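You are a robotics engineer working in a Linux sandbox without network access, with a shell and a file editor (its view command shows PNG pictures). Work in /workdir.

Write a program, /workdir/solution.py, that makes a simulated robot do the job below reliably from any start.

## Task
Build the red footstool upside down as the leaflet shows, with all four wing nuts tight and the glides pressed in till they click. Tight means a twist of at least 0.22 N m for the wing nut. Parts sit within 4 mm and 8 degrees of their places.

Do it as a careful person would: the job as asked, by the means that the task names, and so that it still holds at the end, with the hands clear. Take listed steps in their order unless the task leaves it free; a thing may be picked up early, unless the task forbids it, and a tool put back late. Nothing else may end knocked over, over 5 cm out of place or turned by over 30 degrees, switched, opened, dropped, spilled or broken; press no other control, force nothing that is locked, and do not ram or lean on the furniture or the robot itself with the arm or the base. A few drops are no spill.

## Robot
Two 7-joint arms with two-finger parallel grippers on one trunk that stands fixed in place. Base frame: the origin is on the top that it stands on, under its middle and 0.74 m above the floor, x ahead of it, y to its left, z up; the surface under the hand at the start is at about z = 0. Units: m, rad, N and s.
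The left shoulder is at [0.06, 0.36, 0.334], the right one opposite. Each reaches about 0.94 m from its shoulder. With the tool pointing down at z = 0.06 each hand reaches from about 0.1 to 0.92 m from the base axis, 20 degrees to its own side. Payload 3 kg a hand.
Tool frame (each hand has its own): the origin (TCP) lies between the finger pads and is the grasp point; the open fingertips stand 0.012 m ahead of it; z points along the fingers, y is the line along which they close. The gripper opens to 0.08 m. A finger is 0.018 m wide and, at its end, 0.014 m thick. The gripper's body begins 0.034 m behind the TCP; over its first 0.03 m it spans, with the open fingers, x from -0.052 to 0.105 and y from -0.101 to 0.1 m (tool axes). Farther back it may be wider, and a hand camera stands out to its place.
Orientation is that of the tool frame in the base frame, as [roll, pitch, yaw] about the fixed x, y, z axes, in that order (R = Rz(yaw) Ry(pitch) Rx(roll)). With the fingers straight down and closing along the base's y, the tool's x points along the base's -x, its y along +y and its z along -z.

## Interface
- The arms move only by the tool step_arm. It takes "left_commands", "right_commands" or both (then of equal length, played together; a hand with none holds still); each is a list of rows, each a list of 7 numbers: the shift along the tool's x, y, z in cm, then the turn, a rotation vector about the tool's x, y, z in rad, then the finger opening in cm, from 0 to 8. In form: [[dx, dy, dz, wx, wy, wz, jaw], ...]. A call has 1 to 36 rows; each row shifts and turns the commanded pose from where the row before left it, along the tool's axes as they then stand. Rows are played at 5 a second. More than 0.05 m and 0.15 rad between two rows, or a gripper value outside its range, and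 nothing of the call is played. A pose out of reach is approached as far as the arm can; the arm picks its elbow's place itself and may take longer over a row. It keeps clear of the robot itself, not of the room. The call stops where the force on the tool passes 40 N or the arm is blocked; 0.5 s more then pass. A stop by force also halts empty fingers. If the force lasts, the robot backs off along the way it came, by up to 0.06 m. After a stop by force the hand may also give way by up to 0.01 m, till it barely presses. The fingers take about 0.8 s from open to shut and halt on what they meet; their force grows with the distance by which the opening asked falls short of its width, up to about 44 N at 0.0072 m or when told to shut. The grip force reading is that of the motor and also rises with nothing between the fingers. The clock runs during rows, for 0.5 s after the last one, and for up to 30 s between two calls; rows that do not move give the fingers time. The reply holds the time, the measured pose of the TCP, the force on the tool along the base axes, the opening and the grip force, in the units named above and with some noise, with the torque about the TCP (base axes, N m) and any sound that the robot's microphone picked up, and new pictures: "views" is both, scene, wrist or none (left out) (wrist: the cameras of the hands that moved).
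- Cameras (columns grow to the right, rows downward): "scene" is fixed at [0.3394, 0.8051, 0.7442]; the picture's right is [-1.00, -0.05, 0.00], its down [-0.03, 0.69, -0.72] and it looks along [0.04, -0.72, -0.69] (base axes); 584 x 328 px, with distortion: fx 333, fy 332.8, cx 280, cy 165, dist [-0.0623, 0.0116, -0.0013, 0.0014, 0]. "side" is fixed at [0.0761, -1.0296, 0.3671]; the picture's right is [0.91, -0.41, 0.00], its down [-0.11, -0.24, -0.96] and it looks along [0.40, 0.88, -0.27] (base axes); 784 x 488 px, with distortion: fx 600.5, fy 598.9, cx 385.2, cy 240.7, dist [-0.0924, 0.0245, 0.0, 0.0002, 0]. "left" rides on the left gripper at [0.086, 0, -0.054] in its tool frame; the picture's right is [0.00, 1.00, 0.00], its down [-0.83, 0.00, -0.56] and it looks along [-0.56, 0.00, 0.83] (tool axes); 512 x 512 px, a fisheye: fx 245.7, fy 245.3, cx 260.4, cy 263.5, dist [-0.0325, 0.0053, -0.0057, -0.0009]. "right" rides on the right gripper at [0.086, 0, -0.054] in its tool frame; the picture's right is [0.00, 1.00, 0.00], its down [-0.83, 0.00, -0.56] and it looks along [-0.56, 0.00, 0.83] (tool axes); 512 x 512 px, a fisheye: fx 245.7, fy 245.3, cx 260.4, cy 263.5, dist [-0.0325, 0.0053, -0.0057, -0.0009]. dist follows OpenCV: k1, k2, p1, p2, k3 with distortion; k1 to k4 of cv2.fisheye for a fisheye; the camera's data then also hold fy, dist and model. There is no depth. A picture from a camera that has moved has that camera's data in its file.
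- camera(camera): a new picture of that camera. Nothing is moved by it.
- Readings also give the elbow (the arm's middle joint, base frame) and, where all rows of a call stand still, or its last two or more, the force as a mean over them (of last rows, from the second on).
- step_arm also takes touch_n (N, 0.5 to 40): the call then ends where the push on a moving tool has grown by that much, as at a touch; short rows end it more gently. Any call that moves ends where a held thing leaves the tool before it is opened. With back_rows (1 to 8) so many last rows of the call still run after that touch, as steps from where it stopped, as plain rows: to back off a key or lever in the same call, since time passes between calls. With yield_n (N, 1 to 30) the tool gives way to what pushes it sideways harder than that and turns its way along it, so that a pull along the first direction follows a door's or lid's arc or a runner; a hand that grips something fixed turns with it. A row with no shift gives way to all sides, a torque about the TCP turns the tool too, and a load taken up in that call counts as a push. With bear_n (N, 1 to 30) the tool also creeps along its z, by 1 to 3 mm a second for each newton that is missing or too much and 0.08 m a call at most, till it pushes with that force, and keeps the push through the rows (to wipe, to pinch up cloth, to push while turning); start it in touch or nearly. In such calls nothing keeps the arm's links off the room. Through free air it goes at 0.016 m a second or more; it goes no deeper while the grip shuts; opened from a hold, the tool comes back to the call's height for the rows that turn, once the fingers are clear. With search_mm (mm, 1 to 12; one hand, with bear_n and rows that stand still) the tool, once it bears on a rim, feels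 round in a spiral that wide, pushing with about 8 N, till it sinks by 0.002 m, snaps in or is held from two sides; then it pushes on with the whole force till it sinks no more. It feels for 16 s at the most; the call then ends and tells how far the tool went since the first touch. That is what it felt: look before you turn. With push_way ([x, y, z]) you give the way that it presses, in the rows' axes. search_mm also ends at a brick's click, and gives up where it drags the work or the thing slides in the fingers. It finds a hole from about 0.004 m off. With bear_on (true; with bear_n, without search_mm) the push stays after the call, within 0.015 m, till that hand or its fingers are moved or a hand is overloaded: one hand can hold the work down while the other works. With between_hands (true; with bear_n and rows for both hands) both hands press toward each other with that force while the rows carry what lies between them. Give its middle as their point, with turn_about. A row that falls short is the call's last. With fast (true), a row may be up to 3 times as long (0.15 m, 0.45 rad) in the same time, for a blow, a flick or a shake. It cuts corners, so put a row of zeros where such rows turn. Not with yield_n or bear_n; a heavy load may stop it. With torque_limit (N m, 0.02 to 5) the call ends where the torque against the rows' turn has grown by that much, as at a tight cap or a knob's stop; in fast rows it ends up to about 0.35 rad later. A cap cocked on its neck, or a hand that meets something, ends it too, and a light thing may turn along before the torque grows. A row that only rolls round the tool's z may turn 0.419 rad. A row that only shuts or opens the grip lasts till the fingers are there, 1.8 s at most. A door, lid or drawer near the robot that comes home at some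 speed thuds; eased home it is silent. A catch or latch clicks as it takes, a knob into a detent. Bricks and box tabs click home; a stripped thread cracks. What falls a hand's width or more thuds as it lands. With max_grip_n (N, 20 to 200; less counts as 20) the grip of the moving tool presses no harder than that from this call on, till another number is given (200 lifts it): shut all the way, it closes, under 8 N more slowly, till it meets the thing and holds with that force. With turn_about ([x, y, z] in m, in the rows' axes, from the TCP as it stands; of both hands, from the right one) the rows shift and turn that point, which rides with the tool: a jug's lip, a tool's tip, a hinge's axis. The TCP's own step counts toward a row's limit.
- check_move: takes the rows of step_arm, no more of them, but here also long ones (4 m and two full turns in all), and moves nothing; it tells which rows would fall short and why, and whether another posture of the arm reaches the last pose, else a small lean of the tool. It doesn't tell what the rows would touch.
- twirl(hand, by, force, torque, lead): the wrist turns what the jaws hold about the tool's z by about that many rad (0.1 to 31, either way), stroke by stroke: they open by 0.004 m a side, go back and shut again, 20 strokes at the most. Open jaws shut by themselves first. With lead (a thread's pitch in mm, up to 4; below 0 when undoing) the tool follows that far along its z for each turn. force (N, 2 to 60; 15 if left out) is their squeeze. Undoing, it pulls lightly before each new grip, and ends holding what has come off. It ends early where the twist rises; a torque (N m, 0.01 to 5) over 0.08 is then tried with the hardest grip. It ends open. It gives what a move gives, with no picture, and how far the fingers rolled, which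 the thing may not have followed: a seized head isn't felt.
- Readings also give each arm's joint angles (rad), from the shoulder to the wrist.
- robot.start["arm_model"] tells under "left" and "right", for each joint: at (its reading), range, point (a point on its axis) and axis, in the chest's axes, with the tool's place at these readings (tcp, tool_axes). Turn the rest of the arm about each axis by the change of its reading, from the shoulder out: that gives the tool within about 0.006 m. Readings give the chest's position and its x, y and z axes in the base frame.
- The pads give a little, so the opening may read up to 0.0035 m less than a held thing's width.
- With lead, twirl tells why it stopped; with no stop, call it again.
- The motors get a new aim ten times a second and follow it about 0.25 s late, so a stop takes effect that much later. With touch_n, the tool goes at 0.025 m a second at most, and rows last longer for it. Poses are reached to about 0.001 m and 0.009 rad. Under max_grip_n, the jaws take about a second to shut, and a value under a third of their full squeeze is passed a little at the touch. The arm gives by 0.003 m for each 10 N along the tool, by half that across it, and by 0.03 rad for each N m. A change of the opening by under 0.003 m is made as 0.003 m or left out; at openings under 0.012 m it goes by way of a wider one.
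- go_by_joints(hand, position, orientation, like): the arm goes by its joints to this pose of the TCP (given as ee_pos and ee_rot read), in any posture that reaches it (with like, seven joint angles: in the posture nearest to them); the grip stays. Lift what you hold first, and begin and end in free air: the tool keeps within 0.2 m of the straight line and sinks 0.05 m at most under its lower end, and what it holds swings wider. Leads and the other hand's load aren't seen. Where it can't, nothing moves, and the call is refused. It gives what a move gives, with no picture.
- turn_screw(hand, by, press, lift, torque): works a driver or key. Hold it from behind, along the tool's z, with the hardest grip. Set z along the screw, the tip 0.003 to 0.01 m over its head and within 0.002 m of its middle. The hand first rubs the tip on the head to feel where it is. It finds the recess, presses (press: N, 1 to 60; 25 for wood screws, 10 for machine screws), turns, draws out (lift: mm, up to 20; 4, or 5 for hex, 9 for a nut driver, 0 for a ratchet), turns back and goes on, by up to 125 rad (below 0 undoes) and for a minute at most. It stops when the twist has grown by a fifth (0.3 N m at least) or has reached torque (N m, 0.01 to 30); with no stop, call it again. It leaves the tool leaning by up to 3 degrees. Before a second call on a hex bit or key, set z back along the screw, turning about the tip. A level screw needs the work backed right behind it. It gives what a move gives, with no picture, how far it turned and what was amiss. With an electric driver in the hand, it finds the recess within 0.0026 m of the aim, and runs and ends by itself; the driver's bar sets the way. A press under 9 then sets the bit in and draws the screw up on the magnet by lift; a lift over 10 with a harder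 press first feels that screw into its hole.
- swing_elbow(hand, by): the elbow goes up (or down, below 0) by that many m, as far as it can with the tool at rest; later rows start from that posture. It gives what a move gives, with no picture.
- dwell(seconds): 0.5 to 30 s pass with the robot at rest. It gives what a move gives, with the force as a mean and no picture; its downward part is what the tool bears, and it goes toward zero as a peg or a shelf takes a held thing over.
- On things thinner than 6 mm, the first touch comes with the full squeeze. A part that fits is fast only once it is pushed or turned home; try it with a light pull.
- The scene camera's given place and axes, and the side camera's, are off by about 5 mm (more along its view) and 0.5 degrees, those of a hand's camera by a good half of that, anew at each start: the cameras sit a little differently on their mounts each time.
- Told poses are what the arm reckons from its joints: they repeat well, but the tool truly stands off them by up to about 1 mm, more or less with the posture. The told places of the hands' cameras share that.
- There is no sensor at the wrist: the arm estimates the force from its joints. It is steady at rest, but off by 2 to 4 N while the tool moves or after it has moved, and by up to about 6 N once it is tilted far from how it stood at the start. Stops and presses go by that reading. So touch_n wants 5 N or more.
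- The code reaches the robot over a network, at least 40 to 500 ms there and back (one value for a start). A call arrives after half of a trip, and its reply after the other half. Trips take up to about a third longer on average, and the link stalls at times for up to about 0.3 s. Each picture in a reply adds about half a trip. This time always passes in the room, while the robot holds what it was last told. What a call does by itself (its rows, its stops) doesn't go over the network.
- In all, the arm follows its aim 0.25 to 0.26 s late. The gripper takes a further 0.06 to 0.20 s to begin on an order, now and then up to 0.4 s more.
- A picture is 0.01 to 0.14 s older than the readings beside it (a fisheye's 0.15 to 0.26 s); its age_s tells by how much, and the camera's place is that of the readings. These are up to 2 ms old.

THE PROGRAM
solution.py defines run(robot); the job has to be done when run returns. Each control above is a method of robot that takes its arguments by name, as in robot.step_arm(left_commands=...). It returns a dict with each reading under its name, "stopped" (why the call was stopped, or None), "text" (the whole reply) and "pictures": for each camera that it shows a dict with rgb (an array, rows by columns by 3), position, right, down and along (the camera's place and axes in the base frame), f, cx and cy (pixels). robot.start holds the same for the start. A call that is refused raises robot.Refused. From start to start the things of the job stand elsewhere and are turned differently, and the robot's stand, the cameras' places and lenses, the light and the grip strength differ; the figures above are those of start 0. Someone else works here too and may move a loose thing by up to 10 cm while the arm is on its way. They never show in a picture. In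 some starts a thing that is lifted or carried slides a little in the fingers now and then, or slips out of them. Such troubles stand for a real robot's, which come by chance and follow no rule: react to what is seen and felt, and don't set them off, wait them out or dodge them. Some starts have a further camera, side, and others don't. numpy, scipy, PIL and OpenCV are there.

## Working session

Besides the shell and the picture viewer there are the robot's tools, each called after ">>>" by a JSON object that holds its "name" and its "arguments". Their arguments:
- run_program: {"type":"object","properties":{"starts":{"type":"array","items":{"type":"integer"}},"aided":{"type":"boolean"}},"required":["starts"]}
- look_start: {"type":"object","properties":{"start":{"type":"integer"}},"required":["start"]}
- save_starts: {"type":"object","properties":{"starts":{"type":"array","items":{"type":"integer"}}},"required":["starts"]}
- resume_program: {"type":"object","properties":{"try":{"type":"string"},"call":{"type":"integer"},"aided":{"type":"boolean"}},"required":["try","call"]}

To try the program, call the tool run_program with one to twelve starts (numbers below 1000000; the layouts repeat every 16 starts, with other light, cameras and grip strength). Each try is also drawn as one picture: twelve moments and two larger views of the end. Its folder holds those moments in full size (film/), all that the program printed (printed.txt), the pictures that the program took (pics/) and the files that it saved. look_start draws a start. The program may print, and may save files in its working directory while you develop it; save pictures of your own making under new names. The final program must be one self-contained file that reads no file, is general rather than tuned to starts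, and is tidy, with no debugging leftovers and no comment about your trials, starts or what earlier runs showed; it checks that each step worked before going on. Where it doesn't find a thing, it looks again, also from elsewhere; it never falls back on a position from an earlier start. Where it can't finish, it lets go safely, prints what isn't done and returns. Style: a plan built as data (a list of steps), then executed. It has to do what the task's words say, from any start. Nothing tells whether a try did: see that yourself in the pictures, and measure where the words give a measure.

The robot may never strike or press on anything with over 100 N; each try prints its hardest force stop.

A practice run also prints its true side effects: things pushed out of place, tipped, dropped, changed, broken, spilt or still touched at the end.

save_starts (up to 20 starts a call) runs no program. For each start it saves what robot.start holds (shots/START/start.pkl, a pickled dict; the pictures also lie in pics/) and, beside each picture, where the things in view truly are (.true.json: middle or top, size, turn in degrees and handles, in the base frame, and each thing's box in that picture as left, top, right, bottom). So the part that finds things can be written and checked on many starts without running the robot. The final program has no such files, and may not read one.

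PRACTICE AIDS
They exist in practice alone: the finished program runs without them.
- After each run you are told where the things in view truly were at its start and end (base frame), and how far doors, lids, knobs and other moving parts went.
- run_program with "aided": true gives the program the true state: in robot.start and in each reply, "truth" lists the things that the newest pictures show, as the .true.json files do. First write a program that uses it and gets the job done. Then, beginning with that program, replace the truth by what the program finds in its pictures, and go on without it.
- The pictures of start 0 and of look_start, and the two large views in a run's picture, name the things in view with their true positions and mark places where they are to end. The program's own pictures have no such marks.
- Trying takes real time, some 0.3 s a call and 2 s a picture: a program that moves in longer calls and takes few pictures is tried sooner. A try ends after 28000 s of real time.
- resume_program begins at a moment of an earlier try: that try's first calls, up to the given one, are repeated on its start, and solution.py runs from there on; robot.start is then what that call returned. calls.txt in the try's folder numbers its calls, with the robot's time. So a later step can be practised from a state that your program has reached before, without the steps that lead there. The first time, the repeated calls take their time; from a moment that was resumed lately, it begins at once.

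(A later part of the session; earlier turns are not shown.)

```bash
cd /workdir && cat src/00_head.py src/10_kin.py src/20_shapes.py src/25_parts.py
```

```text
"""Builds the red footstool upside down, as its leaflet shows."""
import copy
import itertools
import re
from dataclasses import dataclass, field
from typing import NamedTuple

import cv2
import numpy as np
from scipy import ndimage
from scipy.sparse.csgraph import dijkstra
from scipy.spatial import cKDTree
from scipy.spatial.transform import Rotation

cv2.setNumThreads(1)
X, Y, Z = np.eye(3)
MM, DEG = 0.001, np.pi / 180
HANDS = ('left', 'right')


# ---------------------------------------------------------------- poses (4 x 4 matrices)

def pose(place=(0, 0, 0), turn=(0, 0, 0)):
    """The pose with this place and this rotation vector."""
    T = np.eye(4)
    T[:3, :3] = cv2.Rodrigues(np.array(turn, float))[0]
    T[:3, 3] = place
    return T


def turned(axis, angle):
    return pose(turn=axis * angle)


def raised(T, height):
    return pose(Z * height) @ T


def inv(T):
    out = np.zeros_like(T)
    out[..., :3, :3] = np.swapaxes(T[..., :3, :3], -1, -2)
    out[..., :3, 3] = -np.einsum('...ji,...j->...i', T[..., :3, :3], T[..., :3, 3])
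    out[..., 3, 3] = 1
    return out


def apply(T, points):
    return np.asarray(points) @ np.swapaxes(T[..., :3, :3], -1, -2) + (T[:3, 3] if T.ndim == 2 else T[..., None, :3, 3])


def rotvec(R):
    return Rotation.from_matrix(R[..., :3, :3]).as_rotvec()


def norm(v):
    return np.sqrt(np.einsum('...i,...i', v, v))


def unit(v):
    return v / np.maximum(norm(v), 1e-12)[..., None]


def gap(A, B):
    """Distance and angle between two poses."""
    return norm(A[:3, 3] - B[:3, 3]), norm(rotvec(inv(A) @ B))


def between(A, B, share):
    """The pose at this share of the straight way from A to B."""
    T = A @ pose(turn=rotvec(inv(A) @ B) * share)
    T[:3, 3] = A[:3, 3] + share * (B[:3, 3] - A[:3, 3])
    return T


def yaw_of(T):
    return np.arctan2(T[1, 0], T[0, 0])


def wrap(angle, period=2 * np.pi):
    return (angle + period / 2) % period - period / 2


def hand_down(place, yaw=0.0, pitch=0.0):
    """A tool pose with the fingers down; pitch lifts the camera, and at yaw 0 the camera is on the robot's side."""
    return pose(place, Z * yaw) @ turned(Y, np.pi) @ turned(Y, pitch)


# ---------------------------------------------------------------- the arms' kinematics

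UPPER, FORE, KINK, WRIST, FLANGE = 0.316, 0.384, 0.0825, 0.088, 0.207
LINKS = [pose((a, 0, 0), X * alpha * np.pi / 2) @ pose((0, 0, d)) for a, d, alpha in
         [(0, 0, 0), (0, 0, -1), (0, UPPER, 1), (KINK, 0, 1), (-KINK, FORE, -1), (0, 0, 1), (WRIST, 0, 1)]]
ARM_BALLS = [  # link, centre in its frame, radius
    (0, (0, -0.07, 0), 0.06), (0, (0, 0, -0.07), 0.06), (1, (0, 0, 0.07), 0.06), (1, (0, 0, 0), 0.06),
    (1, (0, -0.07, 0.02), 0.06), (1, (0, -0.13, 0), 0.06), (1, (0, -0.19, 0), 0.06), (2, (0, 0, -0.07), 0.06),
    (2, (0.04, 0.03, -0.03), 0.06), (2, (0.0825, 0.055, 0), 0.057), (3, (0, 0, 0), 0.057), (3, (0, 0, 0.055), 0.057),
    (3, (-0.05, 0.04, 0.03), 0.06), (3, (-0.0825, 0.09, 0), 0.06), (4, (0, 0, -0.23), 0.058),
    (4, (0, 0.04, -0.18), 0.05), (4, (0, 0.075, -0.13), 0.04), (4, (0, 0.085, -0.07), 0.04),
    (4, (0, 0.08, 0), 0.052), (4, (0, 0.03, 0), 0.052), (5, (0, 0, 0.005), 0.05), (5, (0.045, 0, 0), 0.05),
    (5, (0.088, 0.035, 0), 0.048), (5, (0.088, -0.015, 0), 0.048), (6, (0, 0, 0.07), 0.047),
    (6, (0.045, 0.045, 0.082), 0.028)]
BALL_LINK, BALL_CENTRE, BALL_RADIUS = (np.array(column) for column in zip(*ARM_BALLS))


def spin(angles):
    """Poses turned about z by these angles."""
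    T = np.zeros(np.shape(angles) + (4, 4))
    T[..., 0, 0] = T[..., 1, 1] = np.cos(angles)
    T[..., 1, 0] = np.sin(angles)
    T[..., 0, 1] = -T[..., 1, 0]
    T[..., 2, 2] = T[..., 3, 3] = 1
    return T


class Chain:
    """One arm's joints, in the angles that the robot reads."""

    def __init__(self, start, hand):
        model, side = start['arm_model'][hand], 1 if hand == 'right' else -1
        self.low, self.high = np.array(model['range']).T
        self.shoulder = np.array(start['chest position']) + model['point'][0]
        self.sign = np.array([side, 1, side, -1, side, -1, side])
        self.zero = np.array([0, 0, 0, 0, 0, np.pi, side * np.pi / 4])
        self.tool = pose((0, 0, FLANGE), -Z * (np.pi + side * np.pi / 4))

    def frames(self, q):
        """The frames of the seven links and of the tool, for any array of postures."""
        turns, T, out = spin(q * self.sign + self.zero), pose(self.shoulder), []
        for k in range(7):
            T = T @ LINKS[k] @ turns[..., k, :, :]
            out.append(T)
        return np.stack(out + [T @ self.tool], -3)

    def balls(self, frames):
        links = frames[..., BALL_LINK, :, :]
        return np.einsum('...ij,...j->...i', links[..., :3, :3], BALL_CENTRE) + links[..., :3, 3]

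    def slack(self, q):
        """How far postures stay inside the joints' ranges."""
        return np.minimum(q - self.low, self.high - q).min(-1)

    def postures(self, T, count=72):
        """The postures that reach a tool pose, sampled along the last joint."""
        q7 = np.linspace(self.low[6], self.high[6], count) * self.sign[6] + self.zero[6]
        sixth = T @ inv(self.tool) @ spin(-q7) @ inv(LINKS[6])
        v = np.einsum('nji,nj->ni', sixth[:, :3, :3], self.shoulder - sixth[:, :3, 3])
        a, b = np.hypot(UPPER, KINK), np.hypot(FORE, KINK)
        with np.errstate(invalid='ignore'):
            q4 = np.arccos((a * a + b * b - norm(v) ** 2) / (2 * a * b)) - np.arctan(KINK / UPPER) \
                - np.arctan(KINK / FORE) - np.pi
            u = inv(LINKS[2] @ LINKS[3] @ spin(q4) @ LINKS[4])[:, :3, 3]
            spread = np.arcsin(u[:, 2] / np.hypot(v[:, 0], v[:, 1]))
        out = []
        for q6 in (spread, np.pi - spread) - np.arctan2(v[:, 1], v[:, 0]):
            w = np.einsum('nij,nj->ni', (LINKS[5] @ spin(q6))[:, :3, :3], v)
            q5 = np.arctan2(u[:, 1], u[:, 0]) - np.arctan2(w[:, 1], w[:, 0])
            R = sixth @ inv(LINKS[3] @ spin(q4) @ LINKS[4] @ spin(q5) @ LINKS[5] @ spin(q6))
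            for s in (1, -1):
                out.append(np.stack([np.arctan2(s * R[:, 1, 2], s * R[:, 0, 2]), s * np.arccos(R[:, 2, 2].clip(-1, 1)),
                                     np.arctan2(s * R[:, 2, 1], -s * R[:, 2, 0]), q4, q5, q6, q7], 1))
        middle = (self.low + self.high) / 2
        q = middle + wrap((np.concatenate(out) - self.zero) * self.sign - middle)
        return q[self.slack(q) > 0]

    def follow(self, q, poses):
        """The postures through which the arm follows these tool poses, and by how much it misses them."""
        q, out, miss = np.array(q, float), [], 0
        for T in poses:
            for _ in range(3):
                F = self.frames(q)
                axes, tool = F[..., :7, :3, 2] * self.sign[:, None], F[..., 7, :, :]
                J = np.concatenate([np.cross(axes, tool[..., None, :3, 3] - F[..., :7, :3, 3]), axes * 0.3], -1)
                error = np.concatenate([T[:3, 3] - tool[..., :3, 3], rotvec(T @ inv(tool)) * 0.3], -1)
                step = J @ np.linalg.solve(np.swapaxes(J, -1, -2) @ J + 1e-5 * np.eye(6), error[..., None])
                q = q + step[..., 0].clip(-0.3, 0.3)
            out.append(q)
            miss = np.maximum(miss, norm(error))
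        return np.stack(out, -2), miss


# ---------------------------------------------------------------- shapes

class Solids:
    """A union of boxes and cylinders, each given as (pose, half sizes, is a cylinder along its z)."""

    def __init__(self, pieces):
        self.pieces = list(pieces)
        self.frames = np.array([p[0] for p in self.pieces]).reshape(-1, 4, 4)
        self.half = np.array([p[1] for p in self.pieces]).reshape(-1, 3)
        self.round = np.array([p[2] for p in self.pieces], bool)
        self.into = inv(self.frames)
        signs = np.array(list(itertools.product((-1, 1), repeat=3)))
        self.corners = apply(self.frames, signs * self.half[:, None]).reshape(-1, 3)

    def __add__(self, other):
        return Solids(self.pieces + other.pieces)

    def moved(self, T):
        return Solids((T @ frame, half, is_round) for frame, half, is_round in self.pieces)

    def distance(self, points):
        """The signed distance of points from the union."""
        local = np.abs(apply(self.into, points))
        over = local - self.half[:, None]
        over[self.round, :, 0] = np.hypot(local[self.round, :, 0], local[self.round, :, 1]) - self.half[self.round, :1]
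        over[self.round, :, 1] = -1
        return (norm(np.maximum(over, 0)) + np.minimum(over.max(-1), 0)).min(0)

    def nearest(self, points):
        """The distance of the nearest of these points, if it is within 4 cm."""
        points = points[((points > self.corners.min(0) - 0.04) & (points < self.corners.max(0) + 0.04)).all(1)]
        if len(points) > 400:
            rough = self.distance(points[::7])
            centres = points[::7][np.argsort(rough)[:12]]
            points = points[cKDTree(centres).query(points, distance_upper_bound=0.02)[0] < 1]
        return self.distance(points).min() if len(points) else 0.04

    def hides(self, points, eye, grow=-0.0003):
        """Which points lie behind the union, seen from the eye."""
        start = apply(self.into, points)
        way, half = apply(self.into, eye[None]) - start + 1e-12, self.half[:, None] + grow
        a, b = (-half - start) / way, (half - start) / way
        enter, leave = np.minimum(a, b).max(-1), np.maximum(a, b).min(-1)
        s, w = start[self.round, :, :2], way[self.round, :, :2]
        ww = (w * w).sum(-1)
        middle = -(s * w).sum(-1) / ww
        reach = middle ** 2 - ((s * s).sum(-1) - half[self.round, :, 0] ** 2) / ww
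        reach = np.sign(reach) * np.sqrt(np.abs(reach))
        enter[self.round] = np.maximum(enter[self.round], middle - reach)
        leave[self.round] = np.minimum(leave[self.round], middle + reach)
        return ((enter < leave) & (leave > 0) & (enter < 1)).any(0)

    def surface(self, step):
        """Points on the union's surface, at most this far apart, and their normals."""
        points, normals = [], []
        for frame, half, is_round in self.pieces:
            line = [np.linspace(-h, h, int(np.ceil(2 * h / step)) + 1) for h in half]
            faces = [(k, s) for k in ((2,) if is_round else (0, 1, 2)) for s in (-1, 1)]
            for k, s in faces:
                p = np.stack(np.meshgrid(*line[:k], [s * half[k]], *line[k + 1:]), -1).reshape(-1, 3)
                p = p[norm(p[:, :2]) < half[0]] if is_round else p
                points.append(apply(frame, p))
                normals.append(np.tile(s * frame[:3, k], (len(p), 1)))
            if is_round:
                out = np.repeat(ring(max(8, int(2 * np.pi * half[0] / step) + 1)), len(line[2]), 0)
                points.append(apply(frame, out * half[0] + np.resize(line[2], len(out))[:, None] * Z))
                normals.append(out @ frame[:3, :3].T)
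        points, normals = np.concatenate(points), np.concatenate(normals)
        outside = self.distance(points + normals * 1e-4) > 0
        return points[outside], normals[outside]


def ring(count):
    angles = np.arange(count) * 2 * np.pi / count
    return np.stack([np.cos(angles), np.sin(angles), 0 * angles], 1)


def box(x, y, z, frame=np.eye(4)):
    """A box from its spans in mm; a single number stands for a width about the middle."""
    spans = np.array([s if np.ndim(s) else (-s / 2, s / 2) for s in (x, y, z)]) * MM
    return frame @ pose(spans.mean(1)), np.abs(spans[:, 1] - spans[:, 0]) / 2, False


def rod(diameter, z, frame=np.eye(4)):
    return box(diameter, diameter, z, frame)[:2] + (True,)


def at(x=0.0, y=0.0, z=0.0):
    return pose(np.array([x, y, z]) * MM)


class Edge(NamedTuple):
    """A sample of an edge: the normals of the faces that meet there, the way out, and the colour on its inner side."""
    point: np.ndarray
    way: np.ndarray
    face: np.ndarray
    flank: np.ndarray
    out: np.ndarray
    colour: str = 'own'


class Girth(NamedTuple):
    """A sample of a round stretch, whose outline depends on where it is seen from."""
    point: np.ndarray
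    axis: np.ndarray
    radius: float
    slope: float
    colour: str


def line(a, b, face, flank, step=4.0, least=2):
    """Samples along an edge given in mm."""
    a, b = np.array(a, float), np.array(b, float)
    count = max(least, round(norm(b - a) / step))
    return [Edge((a + (b - a) * (k + 1) / (count + 1)) * MM, unit(b - a), face, flank, face + flank) for k in range(count)]


def outline(corners, z, face=Z, step=4.0, least=2, closed=True):
    """The edges round a level face, its corners given anticlockwise."""
    corners = [np.array([*c, z], float) for c in corners]
    return [e for a, b in zip(corners, corners[1:] + corners[:closed])
            for e in line(a, b, face, unit(np.cross(b - a, Z)), step, least)]


def uprights(corners, low, high, which=range(4)):
    """The upright edges of a prism at these of its corners."""
    corners = np.array([(*c, 0) for c in corners], float)
    flanks = unit(np.cross(np.roll(corners, -1, 0) - corners, Z))
    return [e for k in which for e in line(corners[k] + low * Z, corners[k] + high * Z, flanks[k - 1], flanks[k])]


def rectangle(width, depth, x=0.0, y=0.0):
    return [(x + i * width / 2, y + j * depth / 2) for i, j in ((1, 1), (-1, 1), (-1, -1), (1, -1))]


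def circle(diameter, z, face=Z, x=0.0, y=0.0, count=16):
    return [Edge((out * diameter / 2 + (x, y, z)) * MM, np.cross(Z, out), face, out, face + out) for out in ring(count)]


def marking(edges, colour, side=1):
    """These edges as the rim of a hole or a patch of this colour in their first face."""
    return [e._replace(flank=e.face, out=side * e.flank, colour=colour) for e in edges]


def carried(edges, T):
    return [Edge(apply(T, e.point), *(T[:3, :3] @ v for v in e[1:5]), e.colour) for e in edges]


def turning(start, end, frame=np.eye(4), step=4.0, colour='own'):
    """Samples of a cone along the frame's z, from one (height, diameter) in mm to another."""
    (z0, d0), (z1, d1), count = start, end, max(1, round((end[0] - start[0]) / step))
    return [Girth(apply(frame, Z * (z0 + s * (z1 - z0)) * MM), frame[:3, 2], (d0 + s * (d1 - d0)) * MM / 2,
                  (d1 - d0) / (z1 - z0) / 2, colour) for s in (np.arange(count) + 0.5) / count]


def chamfered(diameter, z, slopes, colour, count):
    """A round edge between two faces whose normals rise by these angles."""
    out = []
    for way in ring(count):
        face, flank = (way * np.cos(a * DEG) + Z * np.sin(a * DEG) for a in slopes)
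        out.append(Edge((way * diameter / 2 + Z * z) * MM, np.cross(Z, way), face, flank, face + flank, colour))
    return out


class Shape:
    """A kind of thing: its solids for collisions, and its edges and round stretches for the cameras."""

    def __init__(self, name, colour, pieces, edges=(), girths=(), step=0.004):
        self.name, self.colour, self.solids = name, colour, Solids(pieces)
        self.edges, self.girths = Edge(*map(np.array, zip(*edges))) if edges else None, None
        if girths:
            self.girths = Girth(*map(np.array, zip(*girths)))
        self.cloud, self.normals = self.solids.surface(step)
        self.middle = (self.cloud.min(0) + self.cloud.max(0)) / 2
        self.radius = norm(self.cloud - self.middle).max()

    def lines(self, eye):
        """The edges that face the eye: points, directions, ways out, whether on the outline, and inner colours."""
        e, g = self.edges, self.girths
        facing = np.stack([(unit(eye - e.point) * n).sum(1) for n in (e.face, e.flank)])
        rim = facing.min(0) < 0
        colour = np.where(rim | (e.colour != 'own'), e.colour, 'any')
        parts = [[a[facing.max(0) > 0.08] for a in (e.point, e.way, e.out, rim, colour)]]
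        if g is not None:
            above = ((eye - g.point) * g.axis).sum(1)
            aside = eye - g.point - above[:, None] * g.axis
            cos = ((g.radius + g.slope * above) / np.maximum(norm(aside), 1e-9)).clip(-1, 1)[:, None]
            for side in (-1, 1):
                out = unit(aside) * cos + side * np.cross(g.axis, unit(aside)) * np.sqrt(1 - cos ** 2)
                columns = g.point + out * g.radius[:, None], unit(g.axis + out * g.slope[:, None]), out, above < 9, g.colour
                parts.append([a[np.abs(cos[:, 0]) < 0.9] for a in columns])
        return [np.concatenate(column) for column in zip(*parts)]


@dataclass(eq=False)
class Body:
    shape: Shape
    T: np.ndarray
    score: float = 0.0

    @property
    def middle(self):
        return apply(self.T, self.shape.middle)


def hand_solids(opening, shut=None):
    """The gripper with its camera, in the tool frame; with shut, also what the fingers sweep as they close that far."""
    inner, outer = (opening if shut is None else shut) / MM / 2, opening / MM / 2
    camera = at(91, 0, -63) @ turned(Y, -34 * DEG)
    pieces = [box(47, 206, (-108, -34)), box(64, 120, (-108, -62)), box((-53, -20), 30, (-78, -41)),
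              box(28, 28, 25, camera), box(60, 12, 10, at(55, 0, -82) @ turned(Y, -22 * DEG)), rod(90, (-160, -104))]
    for s in (-1, 1):
        pieces += [box(18, (s * inner, s * (outer + 14.5)), (-2, 12)),
                   box(20, (s * inner, s * (outer + 20)), (-15, -2)),
                   box(22, (s * inner, s * (outer + 27)), (-36, -15))]
    return Solids(pieces)


# ---------------------------------------------------------------- the parts (mm, z up from the foot, as they are built in)

FELT, FELT_X, FELT_Y, FELT_RIM = 67.2, 275.0, 205.0, 67.4
CORD, CORD_X, CORD_Y, CORD_Z = 8.0, 140.65, 105.7, 65.0
SOCKET_X, SOCKET_Y, SOCKET = 110.0, 75.0, 21.7
STUD, STUD_X, STUD_Y, LOW_STUD, HIGH_STUD = 5.2, 58.0, 40.0, 126.0, 138.0
TENON, TENON_TOP, BLOCK, BLOCK_TOP, LEG_TOP = 20.0, 13.5, 44.0, 62.5, 178.0
SLOT, SLOT_FOOT, SLOT_DEPTH = 9.5, 21.0, 8.0
SHAFT_LOW, SHAFT_HIGH, BEAD, BORE = 28.5, 21.5, 24.3, 5.5
RAIL, RAIL_TOP, TONGUE, TONGUE_FOOT, TONGUE_LENGTH = 16.0, 47.6, 7.4, 10.0, 6.7
NOTCH, NOTCH_FOOT = 26.6, 35.3
CLEAT, CLEAT_TOP, CLEAT_HOLE = 24.0, 11.8, 7.4
HUB_LOW, HUB_HIGH, HUB_TOP, NUT_HOLE, WING, WINGS = 14.0, 12.0, 11.0, 6.0, 3.5, 35.0
STEM, STEM_TOP, CAP, CAP_TOP, SOLE, GLIDE_TOP = 4.0, 11.1, 23.6, 19.2, 17.6, 21.8
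PLATE_SIDE, PLATE_TOP, PLATE_PITCH, PLATE_HOLE = 149.5, 20.5, 39.0, 22.8
BAR_LENGTH, BAR_WIDTH, BAR_TOP, BAR_PITCH = 200.0, 36.0, 18.0, 53.5
CORNERS = list(itertools.product((1, -1), repeat=2))
STUDS = [(STUD_X, 0, LOW_STUD), (-STUD_X, 0, LOW_STUD), (0, STUD_Y, HIGH_STUD), (0, -STUD_Y, HIGH_STUD)]


def make_top():
    edges = [e for e in marking(outline(rectangle(FELT_X, FELT_Y), FELT_RIM, step=8), 'red', -1)
             if abs(e.point[0]) < 0.125 or abs(e.point[1]) < 0.09]
    for i, j in CORNERS:
        edges += marking(outline(rectangle(SOCKET, SOCKET, i * SOCKET_X, j * SOCKET_Y), FELT, step=3), 'wood')
    pieces, girths = [box(286, 216, (0, FELT))], []
    for x, y, z in STUDS:
        pieces.append(rod(STUD, (FELT, z), at(x, y)))
        girths += turning((FELT + 4, STUD), (z - 2, STUD), at(x, y), colour='any')
    for s in (-1, 1):
        for frame, end in ((at(s * CORD_X, 0, CORD_Z) @ turned(X, np.pi / 2), CORD_Y),
                           (at(0, s * CORD_Y, CORD_Z) @ turned(Y, np.pi / 2), CORD_X)):
            girths += turning((15 - end, CORD), (end - 15, CORD), frame, step=8)
    return Shape('top', 'red', pieces, edges, girths)


def make_leg():
    b, s, d = BLOCK / 2, SLOT / 2, BLOCK / 2 - SLOT_DEPTH
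    slotted = [(b, b), (s, b), (s, d), (-s, d), (-s, b), (-b, b), (-b, -b), (b, -b), (b, -s), (d, -s), (d, s), (b, s)]
    edges = outline(rectangle(TENON, TENON), 0, -Z) + outline(slotted, BLOCK_TOP) + outline(rectangle(BLOCK, BLOCK), TENON_TOP, -Z)
    edges += uprights(rectangle(TENON, TENON), 0, TENON_TOP) + uprights(rectangle(BLOCK, BLOCK), TENON_TOP, BLOCK_TOP)
    for side, (face, across) in itertools.product((-1, 1), ((X, Y), (Y, X))):
        foot = face * b + across * side * s
        edges += marking(line(foot + Z * SLOT_FOOT, foot + Z * BLOCK_TOP, face, across * side), 'dark')
    edges += circle(BEAD, LEG_TOP) + marking(circle(BORE, LEG_TOP, count=10), 'dark')
    tall = (TENON_TOP, BLOCK_TOP)
    pieces = [box(TENON, TENON, (0, TENON_TOP)), box((-b, d), (-b, d), tall), box(BLOCK, BLOCK, (TENON_TOP, SLOT_FOOT)),
              box((s, b), (s, b), tall), box((-b, -s), (d, b), tall), box((d, b), (-b, -s), tall),
              rod(SHAFT_LOW, (BLOCK_TOP, 100)), rod(SHAFT_LOW * 0.6 + SHAFT_HIGH * 0.4, (100, 135)), rod(BEAD, (135, LEG_TOP))]
    return Shape('leg', 'wood', pieces, edges, turning((85, SHAFT_LOW), (165, SHAFT_HIGH)))


def make_rail(name, length, notch):
    end, n = length / 2 - TONGUE_LENGTH, notch / 2
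    edges = outline(rectangle(2 * end, RAIL), 0, -Z) + uprights(rectangle(2 * end, RAIL), 0, RAIL_TOP)
    pieces = [box(2 * end, RAIL, (0, NOTCH_FOOT))]
    for half in (np.eye(4), turned(Z, np.pi)):
        rim = [(n, -RAIL / 2), (end, -RAIL / 2), (end, -TONGUE / 2), (length / 2, -TONGUE / 2)]
        rim += [(x, -y) for x, y in rim[::-1]]
        part = [e for e in outline(rim, RAIL_TOP) if notch or e.point[0] > 1e-6] + uprights(rim, TONGUE_FOOT, RAIL_TOP, (3, 4))
        part += [e for e in outline(rectangle(length, TONGUE), TONGUE_FOOT, -Z) if e.point[0] > end * MM]
        if notch:
            part += uprights(rim, NOTCH_FOOT, RAIL_TOP, (0, 7)) + line((-n, RAIL / 2, NOTCH_FOOT), (n, RAIL / 2, NOTCH_FOOT), Z, Y)
        edges += carried(part, half)
        pieces += [box((n, end), RAIL, (0, RAIL_TOP), half), box((end, length / 2), TONGUE, (TONGUE_FOOT, RAIL_TOP), half)]
    return Shape(name, 'wood', pieces, edges)


def make_board(name, length, width, height, holes):
    corners = rectangle(length, width)
    edges = outline(corners, height, step=6) + outline(corners, 0, -Z, step=6) + uprights(corners, 0, height)
    return Shape(name, 'wood', [box(length, width, (0, height))], edges + marking(holes, 'dark'))


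def make_cleat(name, length, pitch):
    holes = [e for x in (-pitch, pitch) for z, face in ((CLEAT_TOP, Z), (0, -Z)) for e in circle(CLEAT_HOLE, z, face, x, count=12)]
    return make_board(name, length, CLEAT, CLEAT_TOP, holes)


def make_nut():
    upright = at(0, 0, 0) @ turned(X, np.pi / 2)
    edges = circle(HUB_LOW, 0, -Z, count=12) + circle(HUB_HIGH, HUB_TOP, count=12) + marking(circle(NUT_HOLE, HUB_TOP, count=10), 'dark')
    pieces = [rod((HUB_LOW + HUB_HIGH) / 2, (0, HUB_TOP))]
    wing = [(6.5, 3), (14, 8), (17.5, 14.5), (16.5, 19.5), (13, 21), (9.5, 19), (5.5, 11)]
    for half in (np.eye(4), turned(Z, np.pi)):
        for s in (-1, 1):
            edges += carried(outline(wing, s * WING / 2, s * Z, step=3, least=1, closed=False), half @ upright)
        pieces += [box(16, WING, 9.5, half @ at(10.5, 0, 12.5) @ turned(Y, -55 * DEG))]
    return Shape('wing nut', 'brass', pieces, edges, turning((0, HUB_LOW), (HUB_TOP, HUB_HIGH), step=3), step=0.002)


def make_glide():
    edges = chamfered(CAP, STEM_TOP, (-90, 0), 'pale', 28) + chamfered(CAP, CAP_TOP, (0, 48), 'pale', 28) \
        + chamfered(SOLE, GLIDE_TOP, (48, 90), 'any', 20)
    pieces = [rod(STEM, (0, STEM_TOP)), rod(CAP, (STEM_TOP, CAP_TOP)), rod(SOLE, (STEM_TOP, GLIDE_TOP))]
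    girths = turning((2, STEM), (STEM_TOP, STEM), step=2.5, colour='any') + turning((STEM_TOP, CAP), (CAP_TOP, CAP), step=2.5, colour='pale')
    return Shape('glide', 'white', pieces, edges, girths, step=0.002)


def make_leaflet():
    slope = turned(Y, -60 * DEG)
    pieces = [box((0, 305), 420, (-3, 0), slope), box((0, 268), 420, (0, 3), at(195) @ turned(Y, -99 * DEG))]
    return Shape('leaflet', 'white', pieces, carried(outline(rectangle(305, 420, 152.5), 0, step=12), slope), step=0.008)


LEAFLET = make_leaflet()
TOP, LEG, NUT, GLIDE = make_top(), make_leg(), make_nut(), make_glide()
LONG_RAIL, NOTCHED_RAIL = make_rail('long rail', 187, 0), make_rail('notched rail', 117, NOTCH)
LONG_CLEAT, SHORT_CLEAT = make_cleat('long cleat', 236, STUD_X), make_cleat('short cleat', 166, STUD_Y)
PLATE = make_board('holder plate', PLATE_SIDE, PLATE_SIDE, PLATE_TOP, [
    e for i, j in CORNERS for e in outline(rectangle(PLATE_HOLE, PLATE_HOLE, i * PLATE_PITCH, j * PLATE_PITCH), PLATE_TOP)])
BAR = make_board('holder bar', BAR_LENGTH, BAR_WIDTH, BAR_TOP, [
    e for k in range(4) for e in circle(8, BAR_TOP, Z, (k - 1.5) * BAR_PITCH, count=8)])
```

```bash
cd /workdir && cat src/30_room.py src/50_arm.py src/60_plan.py
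```

```text
# ---------------------------------------------------------------- clearances and paths

BASE_BALLS = np.array([(0, 0, 0.03, 0.075), (0, 0, 0.09, 0.068), (-0.08, 0, 0.03, 0.09), (0, 0, 0.15, 0.06),
                       (0, 0, 0.21, 0.06)])
HAND_BALLS = np.array([(0, -0.07, -0.07, 0.05), (0, 0, -0.07, 0.055), (0, 0.07, -0.07, 0.05), (0.085, 0, -0.065, 0.03),
                       (0, -0.04, -0.01, 0.028), (0, 0.04, -0.01, 0.028)])
FAR = 0.04          # clearances are told up to here
OWN_MARGIN = 0.028  # kept from the robot itself on top of any other margin
WALL = 0.86


class Room:
    """What one arm has to keep clear of, while the other stands still."""

    def __init__(self, arm, other, bodies):
        self.chain, self.refused, self.barred = arm.chain, arm.refused, arm.barred
        clouds = [apply(b.T, b.shape.cloud) for b in bodies]
        self.clouds = [(body, cloud, cloud.min(0), cloud.max(0)) for body, cloud in zip(bodies, clouds)]
        self.tree = cKDTree(np.concatenate(clouds), balanced_tree=False)
        frames = other.chain.frames(other.q)
        bases = [BASE_BALLS[:, :3] + a.chain.shoulder * (1, 1, 0) for a in (arm, other)]
        self.balls = np.concatenate(bases + [other.chain.balls(frames), apply(frames[7], HAND_BALLS[:, :3])])
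        self.radii = np.concatenate([BASE_BALLS[:, 3], BASE_BALLS[:, 3], BALL_RADIUS, HAND_BALLS[:, 3]])

    def around_tool(self, T, solids, but=(), table=0.0):
        """The clearance of solids that ride on the tool from all things but some, and from the table, eased by table."""
        corners = apply(T, solids.corners)
        least = min(FAR, corners[:, 2].min() + table, WALL - corners[:, 0].max())
        low, high = corners.min(0) - FAR, corners.max(0) + FAR
        near = [cloud for body, cloud, begin, end in self.clouds if body not in but and (begin < high).all() and (end > low).all()]
        return min(least, solids.nearest(apply(inv(T), np.concatenate(near)))) if near else least

    def around_arm(self, postures, solids):
        """The clearance of the links from things, and of the links and the tool from the robot itself."""
        frames = self.chain.frames(postures)
        balls, tools = self.chain.balls(frames), inv(frames[:, 7])
        moving, near_end, far_end = BALL_LINK > 1, BALL_LINK < 2, BALL_LINK > 3
        things = self.tree.query(balls[:, moving], distance_upper_bound=0.07 + FAR)[0]
        things = np.minimum(things, np.minimum(balls[:, moving, 2], WALL - balls[:, moving, 0])) - BALL_RADIUS[moving]
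        fixed = np.concatenate([np.broadcast_to(self.balls, (len(balls),) + self.balls.shape), balls[:, near_end]], 1)
        radii = np.concatenate([self.radii, BALL_RADIUS[near_end]])
        far = norm(balls[:, far_end, None] - fixed[:, None]) - BALL_RADIUS[far_end, None] - radii
        elbow = norm(balls[:, moving & ~far_end, None] - self.balls) - BALL_RADIUS[moving & ~far_end, None] - self.radii
        tool = solids.distance(apply(tools, fixed).reshape(-1, 3)).reshape(len(balls), -1) - radii
        own = np.minimum.reduce([far.min((1, 2)), elbow.min((1, 2)), tool.min(1)]) - OWN_MARGIN
        return np.minimum(things.min(1), own).clip(max=FAR)

    def around(self, postures, solids):
        tools = self.chain.frames(postures)[:, 7]
        return np.minimum(self.around_arm(postures, solids), [self.around_tool(T, solids) for T in tools])

    def shaft(self, T, high, solids, but=()):
        """What the tightness of the tool's way straight down by high to T costs; at T itself it may all but touch."""
        least = FAR * (self.around_tool(T, solids, but, 0.008) > 0.0003)
        for height in np.linspace(0.006, high, int(high / 0.02) + 2):
            if least > 0.002:
                least = min(least, self.around_tool(raised(T, height), solids, but, 0.008))
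        return 1.5 * max(0, 1 - least / 0.012) ** 2 if least > 0.002 else np.inf

    def posture(self, T, high, solids, near):
        """The cost of the best posture from which the tool goes straight down by high to T, and that posture."""
        postures = self.chain.postures(T, 48)
        postures = postures[self.chain.slack(postures) > 0.06]
        if not len(postures):
            return np.inf, None
        costs = 0.6 * (1 - self.chain.slack(postures) / 0.5).clip(0) ** 2 + 0.1 * np.abs(postures[:, 2]) + 0.03 * norm(postures - near)
        costs += sum(2 * np.exp(-(norm(postures - q) / 0.8) ** 2) for q in self.barred)
        order = np.argsort(costs)
        order = np.concatenate([order[:12:2], order[12::max(1, len(order) // 10)]])
        way, miss = self.chain.follow(postures[order], [raised(T, h) for h in np.linspace(0, high, 5)])
        good = (miss < 0.001) & (self.chain.slack(way).min(1) > 0.05) & (np.abs(np.diff(way, axis=1)).max((1, 2)) < 0.2 + high)
        if not good.any():
            return np.inf, None
        way, costs = way[good], costs[order][good]
        room = self.around_arm(way[:, ::2].reshape(-1, 7), solids).reshape(-1, 3).min(1)
        costs += 1.5 * (1 - room / 0.03).clip(0) ** 2 + 0.6 * (1 - self.chain.slack(way).min(1) / 0.3).clip(0) ** 2
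        costs[room < 0.002] = np.inf
        return costs.min(), way[costs.argmin(), -1]

    def free_between(self, a, b, solids, margins):
        """Whether the move by joints from posture a to b is one that the robot takes, and keeps its margins."""
        if any(np.abs(move - (a, b)).max() < 0.15 for move in self.refused):
            return False
        tools = self.chain.frames(np.linspace(a, b, 9))[:, 7]
        length = norm(np.diff(apply(tools, solids.corners), axis=0)).sum(0).max()
        shares = np.linspace(0, 1, int(length / 0.025) + 3)
        postures = a + shares[:, None] * (b - a)
        tools = self.chain.frames(postures)[:, 7]
        places = tools[:, :3, 3]
        if norm(places - np.linspace(places[0], places[-1], len(places))).max() > 0.17 \
                or places[:, 2].min() < places[[0, -1], 2].min() - 0.04:
            return False
        need = np.minimum(margins[0] + shares * length * 0.15, margins[1] + (1 - shares) * length * 0.15).clip(max=0.025)
        if (self.around_arm(postures, solids) < need - 0.01).any():
            return False
        return all(self.around_tool(tools[k], solids) >= need[k] for k in np.argsort(np.abs(shares - 0.5)))

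    def stations(self, start, goal, rng, count):
        """Postures to pass through: above the two ends, in the open, and at random."""
        out = []
        for q, other in ((start, goal), (goal, start)):
            T = self.chain.frames(q)[7]
            outward = unit((T[:3, 3] - self.chain.shoulder) * (1, 1, 0))
            stretch = 0.5 - norm((T[:3, 3] - self.chain.shoulder)[:2])
            for height, share in itertools.product((0.08, 0.17, 0.28), (0, 0.6)):
                way = [pose((Z * height + outward * stretch * share) * s) @ T for s in np.linspace(0.2, 1, 5)]
                out.append(self.chain.follow(q, way)[0][-1])
            out += [np.append(station[:6], other[6]) for station in out[-4:]]
        out += [a + s * (b - a) for a, b in zip(out[:6], out[10:16]) for s in (0.33, 0.67)]
        for _ in range(count):
            out.append(start + rng.random() * (goal - start) + rng.normal(size=7) * (0.4, 0.4, 0.4, 0.4, 0.5, 0.5, 0.5))
        out = np.array(out)
        return out[self.chain.slack(out) > 0.03]

    def path(self, start, goal, solids, rng):
        """Postures that lead to the goal by free moves of the joints, or None."""
        ends = (self.around(np.array([start, goal]), solids) - 0.002).clip(max=0.025)
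        if self.free_between(start, goal, solids, ends):
            return [goal]
        for count in (0, 60, 200):
            stations = self.stations(start, goal, rng, count)
            room = self.around(stations, solids)
            nodes = np.concatenate([[start, goal], stations[room > 0.015]])
            margins = np.concatenate([ends, (room[room > 0.015] - 0.002).clip(max=0.025)])
            cost, tried = np.abs(nodes[:, None] - nodes).max(-1) + 0.3 * norm(nodes[:, None] - nodes) + 0.7, set()
            cost[0, 1] = cost[1, 0] = 0
            while len(tried) < 150 + 3 * count:
                length, after = dijkstra(cost, indices=1, return_predecessors=True)
                if np.isinf(length[0]):
                    break
                route = [0]
                while route[-1] != 1:
                    route.append(after[route[-1]])
                for i, j in zip(route, route[1:]):
                    if (i, j) not in tried and not self.free_between(nodes[i], nodes[j], solids, margins[[i, j]]):
                        cost[i, j] = cost[j, i] = 0
                    tried |= {(i, j), (j, i)}
                    if cost[i, j] == 0:
                        break
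                else:
                    return list(nodes[route[1:]])
        return None


# ---------------------------------------------------------------- moving an arm

SPARE, LET_GO = 0.016, 0.008  # how much wider than a part the fingers are when they take it and when they leave it


class Trouble(Exception):
    """Something did not go as planned; the message tells what."""


class Arm:
    """One arm: its readings, what it holds, and its basic moves."""

    def __init__(self, robot, hand):
        self.robot, self.hand, self.chain, self.lens = robot, hand, Chain(robot.start, hand), Lens()
        self.opening, self.held, self.in_hand = 0.08, None, np.eye(4)
        self.refused, self.barred = [], []  # moves that the robot would not make, postures to which no path was found
        self.clicks = 0      # how many it has heard
        self.note(robot.start)
        self.aim = self.T    # the commanded pose
        self.ceiling = 0.0   # the height from which the tool last came straight down

    def note(self, reply):
        self.q, self.T = np.array(reply[self.hand + '_joint angles']), pose(reply[self.hand + '_ee_pos'])
        self.T[:3, :3] = Rotation.from_euler('xyz', reply[self.hand + '_ee_rot']).as_matrix()
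        self.width, self.torque = reply[self.hand + '_gripper_width'], np.array(reply[self.hand + '_ft_torque'])
        self.clicks += bool(re.search('heard.*(snap|click)', reply.get('text', '')))
        if self.held:
            self.held.T = self.T @ self.in_hand
        return reply

    @property
    def solids(self):
        hand = hand_solids(max(self.width, self.opening))
        return hand + self.held.shape.solids.moved(self.in_hand) if self.held else hand

    @property
    def empty(self):
        return self.width < 0.0015

    def check_hold(self):
        if self.held and self.empty:
            raise Trouble(f'the {self.held.shape.name} slipped out of the fingers')

    def play(self, poses, **options):
        """Takes the tool through these poses, a row or more for each; the last reply tells what stopped it."""
        poses = [between(A, B, share) for A, B in zip([self.aim] + poses, poses)
                 for share in np.linspace(0, 1, int(max(np.divide(gap(A, B), (0.045, 0.14)))) + 2)[1:]]
        for k in range(0, len(poses), 36):
            line = [self.aim] + poses[k:k + 36]
            rows = [[*(step[:3, 3] * 100).tolist(), *rotvec(step).tolist(), self.opening * 100]
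                    for step in inv(np.array(line[:-1])) @ line[1:]]
            wanted = {'views': options.get('views', 'none') if k + 36 >= len(poses) else 'none'}
            reply = self.note(self.robot.step_arm(**{self.hand + '_commands': rows, **options, **wanted}))
            self.aim = line[-1]
            if reply['stopped']:
                self.aim = min((between(A, B, s) for A, B in zip(line, line[1:]) for s in np.linspace(0, 1, 11)),
                               key=lambda T: np.dot(gap(T, self.T), (1, 0.05)))
                break
        if np.greater(gap(self.aim, self.T), (0.003, 0.03)).any():
            self.aim = self.T
        self.check_hold()
        return reply

    def move(self, goal, speed=0.1, **options):
        """Takes the tool straight to the goal, easing in and out unless it feels its way."""
        far, angle = gap(self.aim, goal)
        count = int(np.ceil(max(far / speed * 5, angle / 0.085, 1)))
        shares = np.arange(1, count + 1) / count
        shares = shares if 'touch_n' in options else (shares + shares ** 2 * (3 - 2 * shares)) / 2
        return self.play([between(self.aim, goal, s) for s in shares], **options)

    def reach(self, goal, speed=0.1, **options):
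        """A move through free air, which has to arrive."""
        reply = self.move(goal, speed, **options)
        if not reply['stopped'] and np.greater(gap(self.T, goal), (0.0012, 0.01)).any():
            self.aim = self.T
            reply = self.move(goal, speed, **options)
        if reply['stopped'] or np.greater(gap(self.T, goal), (0.004, 0.03)).any():
            raise Trouble(f"the {self.hand} hand {'met something' if reply['stopped'] else 'fell short'}")

    def feel(self, goal):
        """A move close to things, which has to arrive without a touch."""
        self.reach(goal, 0.025, touch_n=10)

    def rise(self):
        if self.ceiling > self.aim[2, 3] + 0.002:
            self.reach(raised(self.aim, self.ceiling - self.aim[2, 3]), 0.08)

    def fingers(self, opening):
        if opening != self.opening:
            self.opening = min(float(opening), 0.08)
            self.play([self.aim])

    def let_go(self):
        self.held = None
        self.fingers(self.width + LET_GO + 0.001)

    def swing(self, q):
        """Goes by the joints to a posture; tells whether the arm is there, and notes a move that it will not make."""
        T = self.chain.frames(q)[7]
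        try:
            reply = self.note(self.robot.go_by_joints(hand=self.hand, position=T[:3, 3].tolist(), like=q.tolist(),
                                                      orientation=Rotation.from_matrix(T[:3, :3]).as_euler('xyz').tolist()))
        except self.robot.Refused:
            self.refused.append(np.array([self.q, q]))
            return False
        arrived = not reply['stopped'] and gap(self.T, T)[0] < 0.01
        self.aim, self.ceiling = T if arrived else self.T, self.T[2, 3]
        self.check_hold()
        if not arrived:
            raise Trouble(f'the {self.hand} arm was stopped on its way')
        return norm(np.subtract(*self.chain.balls(self.chain.frames(np.array([self.q, q])))))[BALL_LINK > 1].max() < 0.03


# ---------------------------------------------------------------- grasps, and the choice of a way to move a part

class Grasp(NamedTuple):
    T: np.ndarray   # the tool's pose in the part's frame
    width: float
    cost: float = 0.0


TIPS = np.array([(-9, 0, 12), (9, 0, 12), (-9, 0, -8), (9, 0, -8)]) * MM


def grasps(rest, width, points, depths=(0,), yaws=(0, 180), steepest=70, floors=(1, 3), cost=0.0):
    """Grasps at points (x, z in mm) of a part that rests in this pose, raised to keep the fingertips over a floor."""
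    out = []
    for (x, z), depth, yaw, pitch in itertools.product(points, depths, yaws, range(-steepest, steepest + 1, 10)):
        T = hand_down(apply(rest, (x * MM, 0, z * MM)), yaw * DEG, pitch * DEG) @ at(z=-depth)
        lifts = list(dict.fromkeys(max(0, floor - apply(T, TIPS)[:, 2].min() / MM) for floor in floors))
        out += [Grasp(inv(rest) @ raised(T, lift * MM), width * MM, cost + depth / 30 + abs(lift - lifts[0]) / 10) for lift in lifts]
    return out


def along(z, *xs):
    return [(x, z) for x in sorted({s * x for x in xs for s in (-1, 1)})]


def rail_grasps(rail, xs, end):
    upright, *flat, inverted = RESTS[rail]
    return grasps(upright, RAIL, along(41, *xs), (0, 5, 10)) + grasps(inverted, RAIL, along(8, 0, 35)) \
        + [g for rest in flat for g in grasps(rest, RAIL_TOP, along(RAIL_TOP / 2, xs[0], end))]


def cleat_grasps(cleat, end):
    upright, *on_edge = RESTS[cleat]
    return grasps(upright, CLEAT, along(6, 0, 12, 20, 26, 32, end)) \
        + [g for rest in on_edge for g in grasps(rest, CLEAT_TOP, along(6, 0, end), (6,))]


GRASPS = {
    LEG: grasps(UPRIGHT, BEAD, [(0, 169)], (0, 5), ROUND, 90) + grasps(UPRIGHT, 27, [(0, 100)], (0, 4), ROUND, 90, cost=0.2),
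    LONG_RAIL: rail_grasps(LONG_RAIL, (0, 15, 22, 28, 35), 70),
    NOTCHED_RAIL: rail_grasps(NOTCHED_RAIL, (30, 34, 38, 42), 40),
    LONG_CLEAT: cleat_grasps(LONG_CLEAT, 95),
    SHORT_CLEAT: cleat_grasps(SHORT_CLEAT, 65),
    NUT: grasps(UPRIGHT, 13.5, [(0, 7)]) + grasps(UPRIGHT, 13.5, [(0, 7)], yaws=(-20, 20, 160, 200), cost=0.4)
    + [g for rest in RESTS[NUT] for g in grasps(rest, WINGS, [(0, 15)], yaws=(90, 270), cost=0.8)],
    GLIDE: grasps(UPRIGHT, CAP, [(0, 16)], (0, 4), steepest=90, floors=(12, 9))
    + grasps(RESTS[GLIDE][-1], CAP, [(0, 16)]) + grasps(RESTS[GLIDE][-1], STEM, [(0, 5)], floors=(11,), cost=0.3),
}
HOVER = 0.065  # a part is looked at from this far above its grasp
REGRASP = 2.5  # what it costs to set a part down on the way


@dataclass(eq=False)
class Site:
    """A pose where a part is taken or left, the height from which the hand comes, and how far the part falls by itself."""
    T: np.ndarray
    high: float = HOVER
    drop: float = 0.0
    cost: float = 0.0
    body: Body = None
    seat: object = None


class Stop(NamedTuple):
    """A site, and the posture above it from which a hand with a certain grasp comes down by high."""
    site: Site
    posture: np.ndarray
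    high: float


class Move(NamedTuple):
    cost: float
    arm: Arm
    grasp: Grasp
    start: Stop
    goal: Stop


class Access:
    """What it costs each hand to come to each of some sites with each grasp: guessed at first, worked out on demand."""

    def __init__(self, planner, sites, spare):
        self.planner, self.sites, self.spare, self.stops = planner, sites, spare, {}
        self.cost = np.stack([planner.guess(raised(site.T, site.drop)) + site.cost for site in sites], -1)
        self.open = np.ones(self.cost.shape, np.float32)

    def work_out(self, a, g, s):
        planner, site, grasp = self.planner, self.sites[s], self.planner.grasps[g]
        arm, part = planner.arms[a], apply(raised(site.T, site.drop), planner.shape.cloud)
        T, opening = raised(site.T, site.drop) @ grasp.T, grasp.width + self.spare
        high = site.high - site.drop + max(0, part[:, 2].max() - T[2, 3] - 0.01)
        hand, but = hand_solids(opening), [site.body] if site.body else planner.bodies
        key = T[:3].round(4).tobytes(), round(high, 3), opening, site.body
        if key not in planner.shafts:
            clear = all(hand.nearest(apply(inv(raised(T, h)), part)) > 0.001 for h in np.arange(0, high, 0.017))
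            planner.shafts[key] = planner.rooms[arm].shaft(T, high, hand_solids(opening, grasp.width), but) if clear else np.inf
        if planner.shafts[key] == np.inf:
            self.cost[:, g, s] = np.inf
            return 1
        if (arm, key) not in planner.postures:
            planner.postures[arm, key] = planner.rooms[arm].posture(T, high, hand, arm.q)
        cost, posture = planner.postures[arm, key]
        self.cost[a, g, s] += cost + planner.shafts[key]
        self.open[a, g, s], self.stops[a, g, s] = 0, Stop(site, posture, high)
        return 5


class Planner:
    """Finds the hands and grasps that bring one of some like parts to a goal, if need be by setting it down in between."""

    def __init__(self, rooms, active, bodies, mishaps):
        self.rooms, self.arms, self.active, self.bodies, self.mishaps = rooms, list(rooms), active, bodies, mishaps
        self.shape, self.shafts, self.postures = bodies[0].shape, {}, {}
        self.grasps = GRASPS[self.shape] + [Grasp(inv(active.in_hand), active.width + 0.001)] * bool(active.held)
        self.tools, widths, self.costs = map(np.array, zip(*self.grasps))
        corners = {width: hand_solids(width + SPARE).corners for width in set(widths)}
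        self.corners = np.float32(apply(self.tools, np.array([corners[width] for width in widths])))
        self.levers = self.shape.cloud.mean(0) - self.tools[:, :3, 3]
        self.first = Access(self, [Site(T, cost=0.3 * (1 - b.score), body=b) for b in bodies for T in twins(b)], SPARE)
        self.first.cost += [[[0.3 * (arm is not active)]] for arm in self.arms]
        if active.held:
            held = self.arms.index(active), len(self.grasps) - 1, 0
            self.first.cost[:] = np.inf
            self.first.cost[held], self.first.open[held], self.first.stops[held] = 0, 0, None

    def guess(self, T):
        """What each grasp of a part in this pose is likely to cost each hand."""
        tools = T @ self.tools
        tilt = np.arccos(-tools[:, 2, 2].clip(-1, 1))
        cost = 0.6 * tilt + 0.4 * tilt ** 2 + 0.15 * (tools[:, 2, 0] < -0.4) + 3 * np.abs(tools[:, 2, 1]) + 8 * norm(self.levers @ T[:2, :3].T)
        for mishap in self.mishaps:
            cost += np.exp(-(norm(tools[:, :3, 3] - mishap[:3, 3]) / 0.015) ** 2 - ((tools - mishap)[:, :3, :3] ** 2).sum((1, 2)) / 0.3)
        fine = (tilt < 1.7) & (np.abs(tools[:, 2, 1]) < 0.6)
        fine[fine] = (self.corners[fine] @ np.float32(T[2, :3])).min(1) + T[2, 3] > 0.0003
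        spans = np.array([norm(tools[:, :2, 3] - 0.2 * tools[:, :2, 2] - arm.chain.shoulder[:2]) for arm in self.arms])
        return np.float32(np.where(fine & (spans < 0.84), cost + np.abs(spans - 0.5) + 12 * (0.34 - spans).clip(0), np.inf))

    def cheapest(self, moves, doubt):
        """The cheapest chain of moves as far as is known, with doubt added for each end that is only guessed."""
        reach, trail = 0.0, []
        for take, leave in moves:
            taken = take.cost + doubt * take.open + reach
            left = ((taken.min(2) + np.float32(self.costs))[..., None] + leave.cost + doubt * leave.open).reshape(-1, len(leave.sites))
            reach = left.min(0)
            trail.append((take, leave, taken, left))
        s, ends = reach.argmin(), []
        for take, leave, taken, left in trail[::-1]:
            a, g = np.unravel_index(left[:, s].argmin(), taken.shape[:2])
            ends = [(take, (a, g, taken[a, g].argmin())), (leave, (a, g, s))] + ends
            s = ends[0][1][2]
        return reach.min() + REGRASP * (len(moves) - 1), ends

    def route(self, moves, limit=np.inf):
        """The first move of a good chain, given as pairs of accesses for taking and leaving, or None."""
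        effort = 0
        while effort < 4000:
            cost, ends = self.cheapest(moves, 0.35 + effort / 400)
            guessed = [(access, index) for access, index in ends[-1:] + ends[:-1] if access.open[index]]
            if cost - len(guessed) * effort / 400 >= limit:
                return None
            if not guessed:
                (take, start), (leave, goal) = ends[:2]
                return Move(cost, self.arms[start[0]], self.grasps[start[1]], take.stops[start], leave.stops[goal])
            effort += guessed[0][0].work_out(*guessed[0][1])
        return None

    def best(self, goals, spots):
        """The first move towards one of the goals; spots gives the sites where the part may be set down."""
        last = Access(self, goals, LET_GO)
        move = self.route([(self.first, last)])
        sites = spots() if not move or move.cost > 2 * REGRASP + 1 else []
        if sites:
            down, up = Access(self, sites, LET_GO), Access(self, [Site(site.T) for site in sites], SPARE)
            move = self.route([(self.first, down), (up, last)], move.cost if move else np.inf) or move \
                or self.route([(self.first, down), (up, down), (up, last)])
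        return move
```

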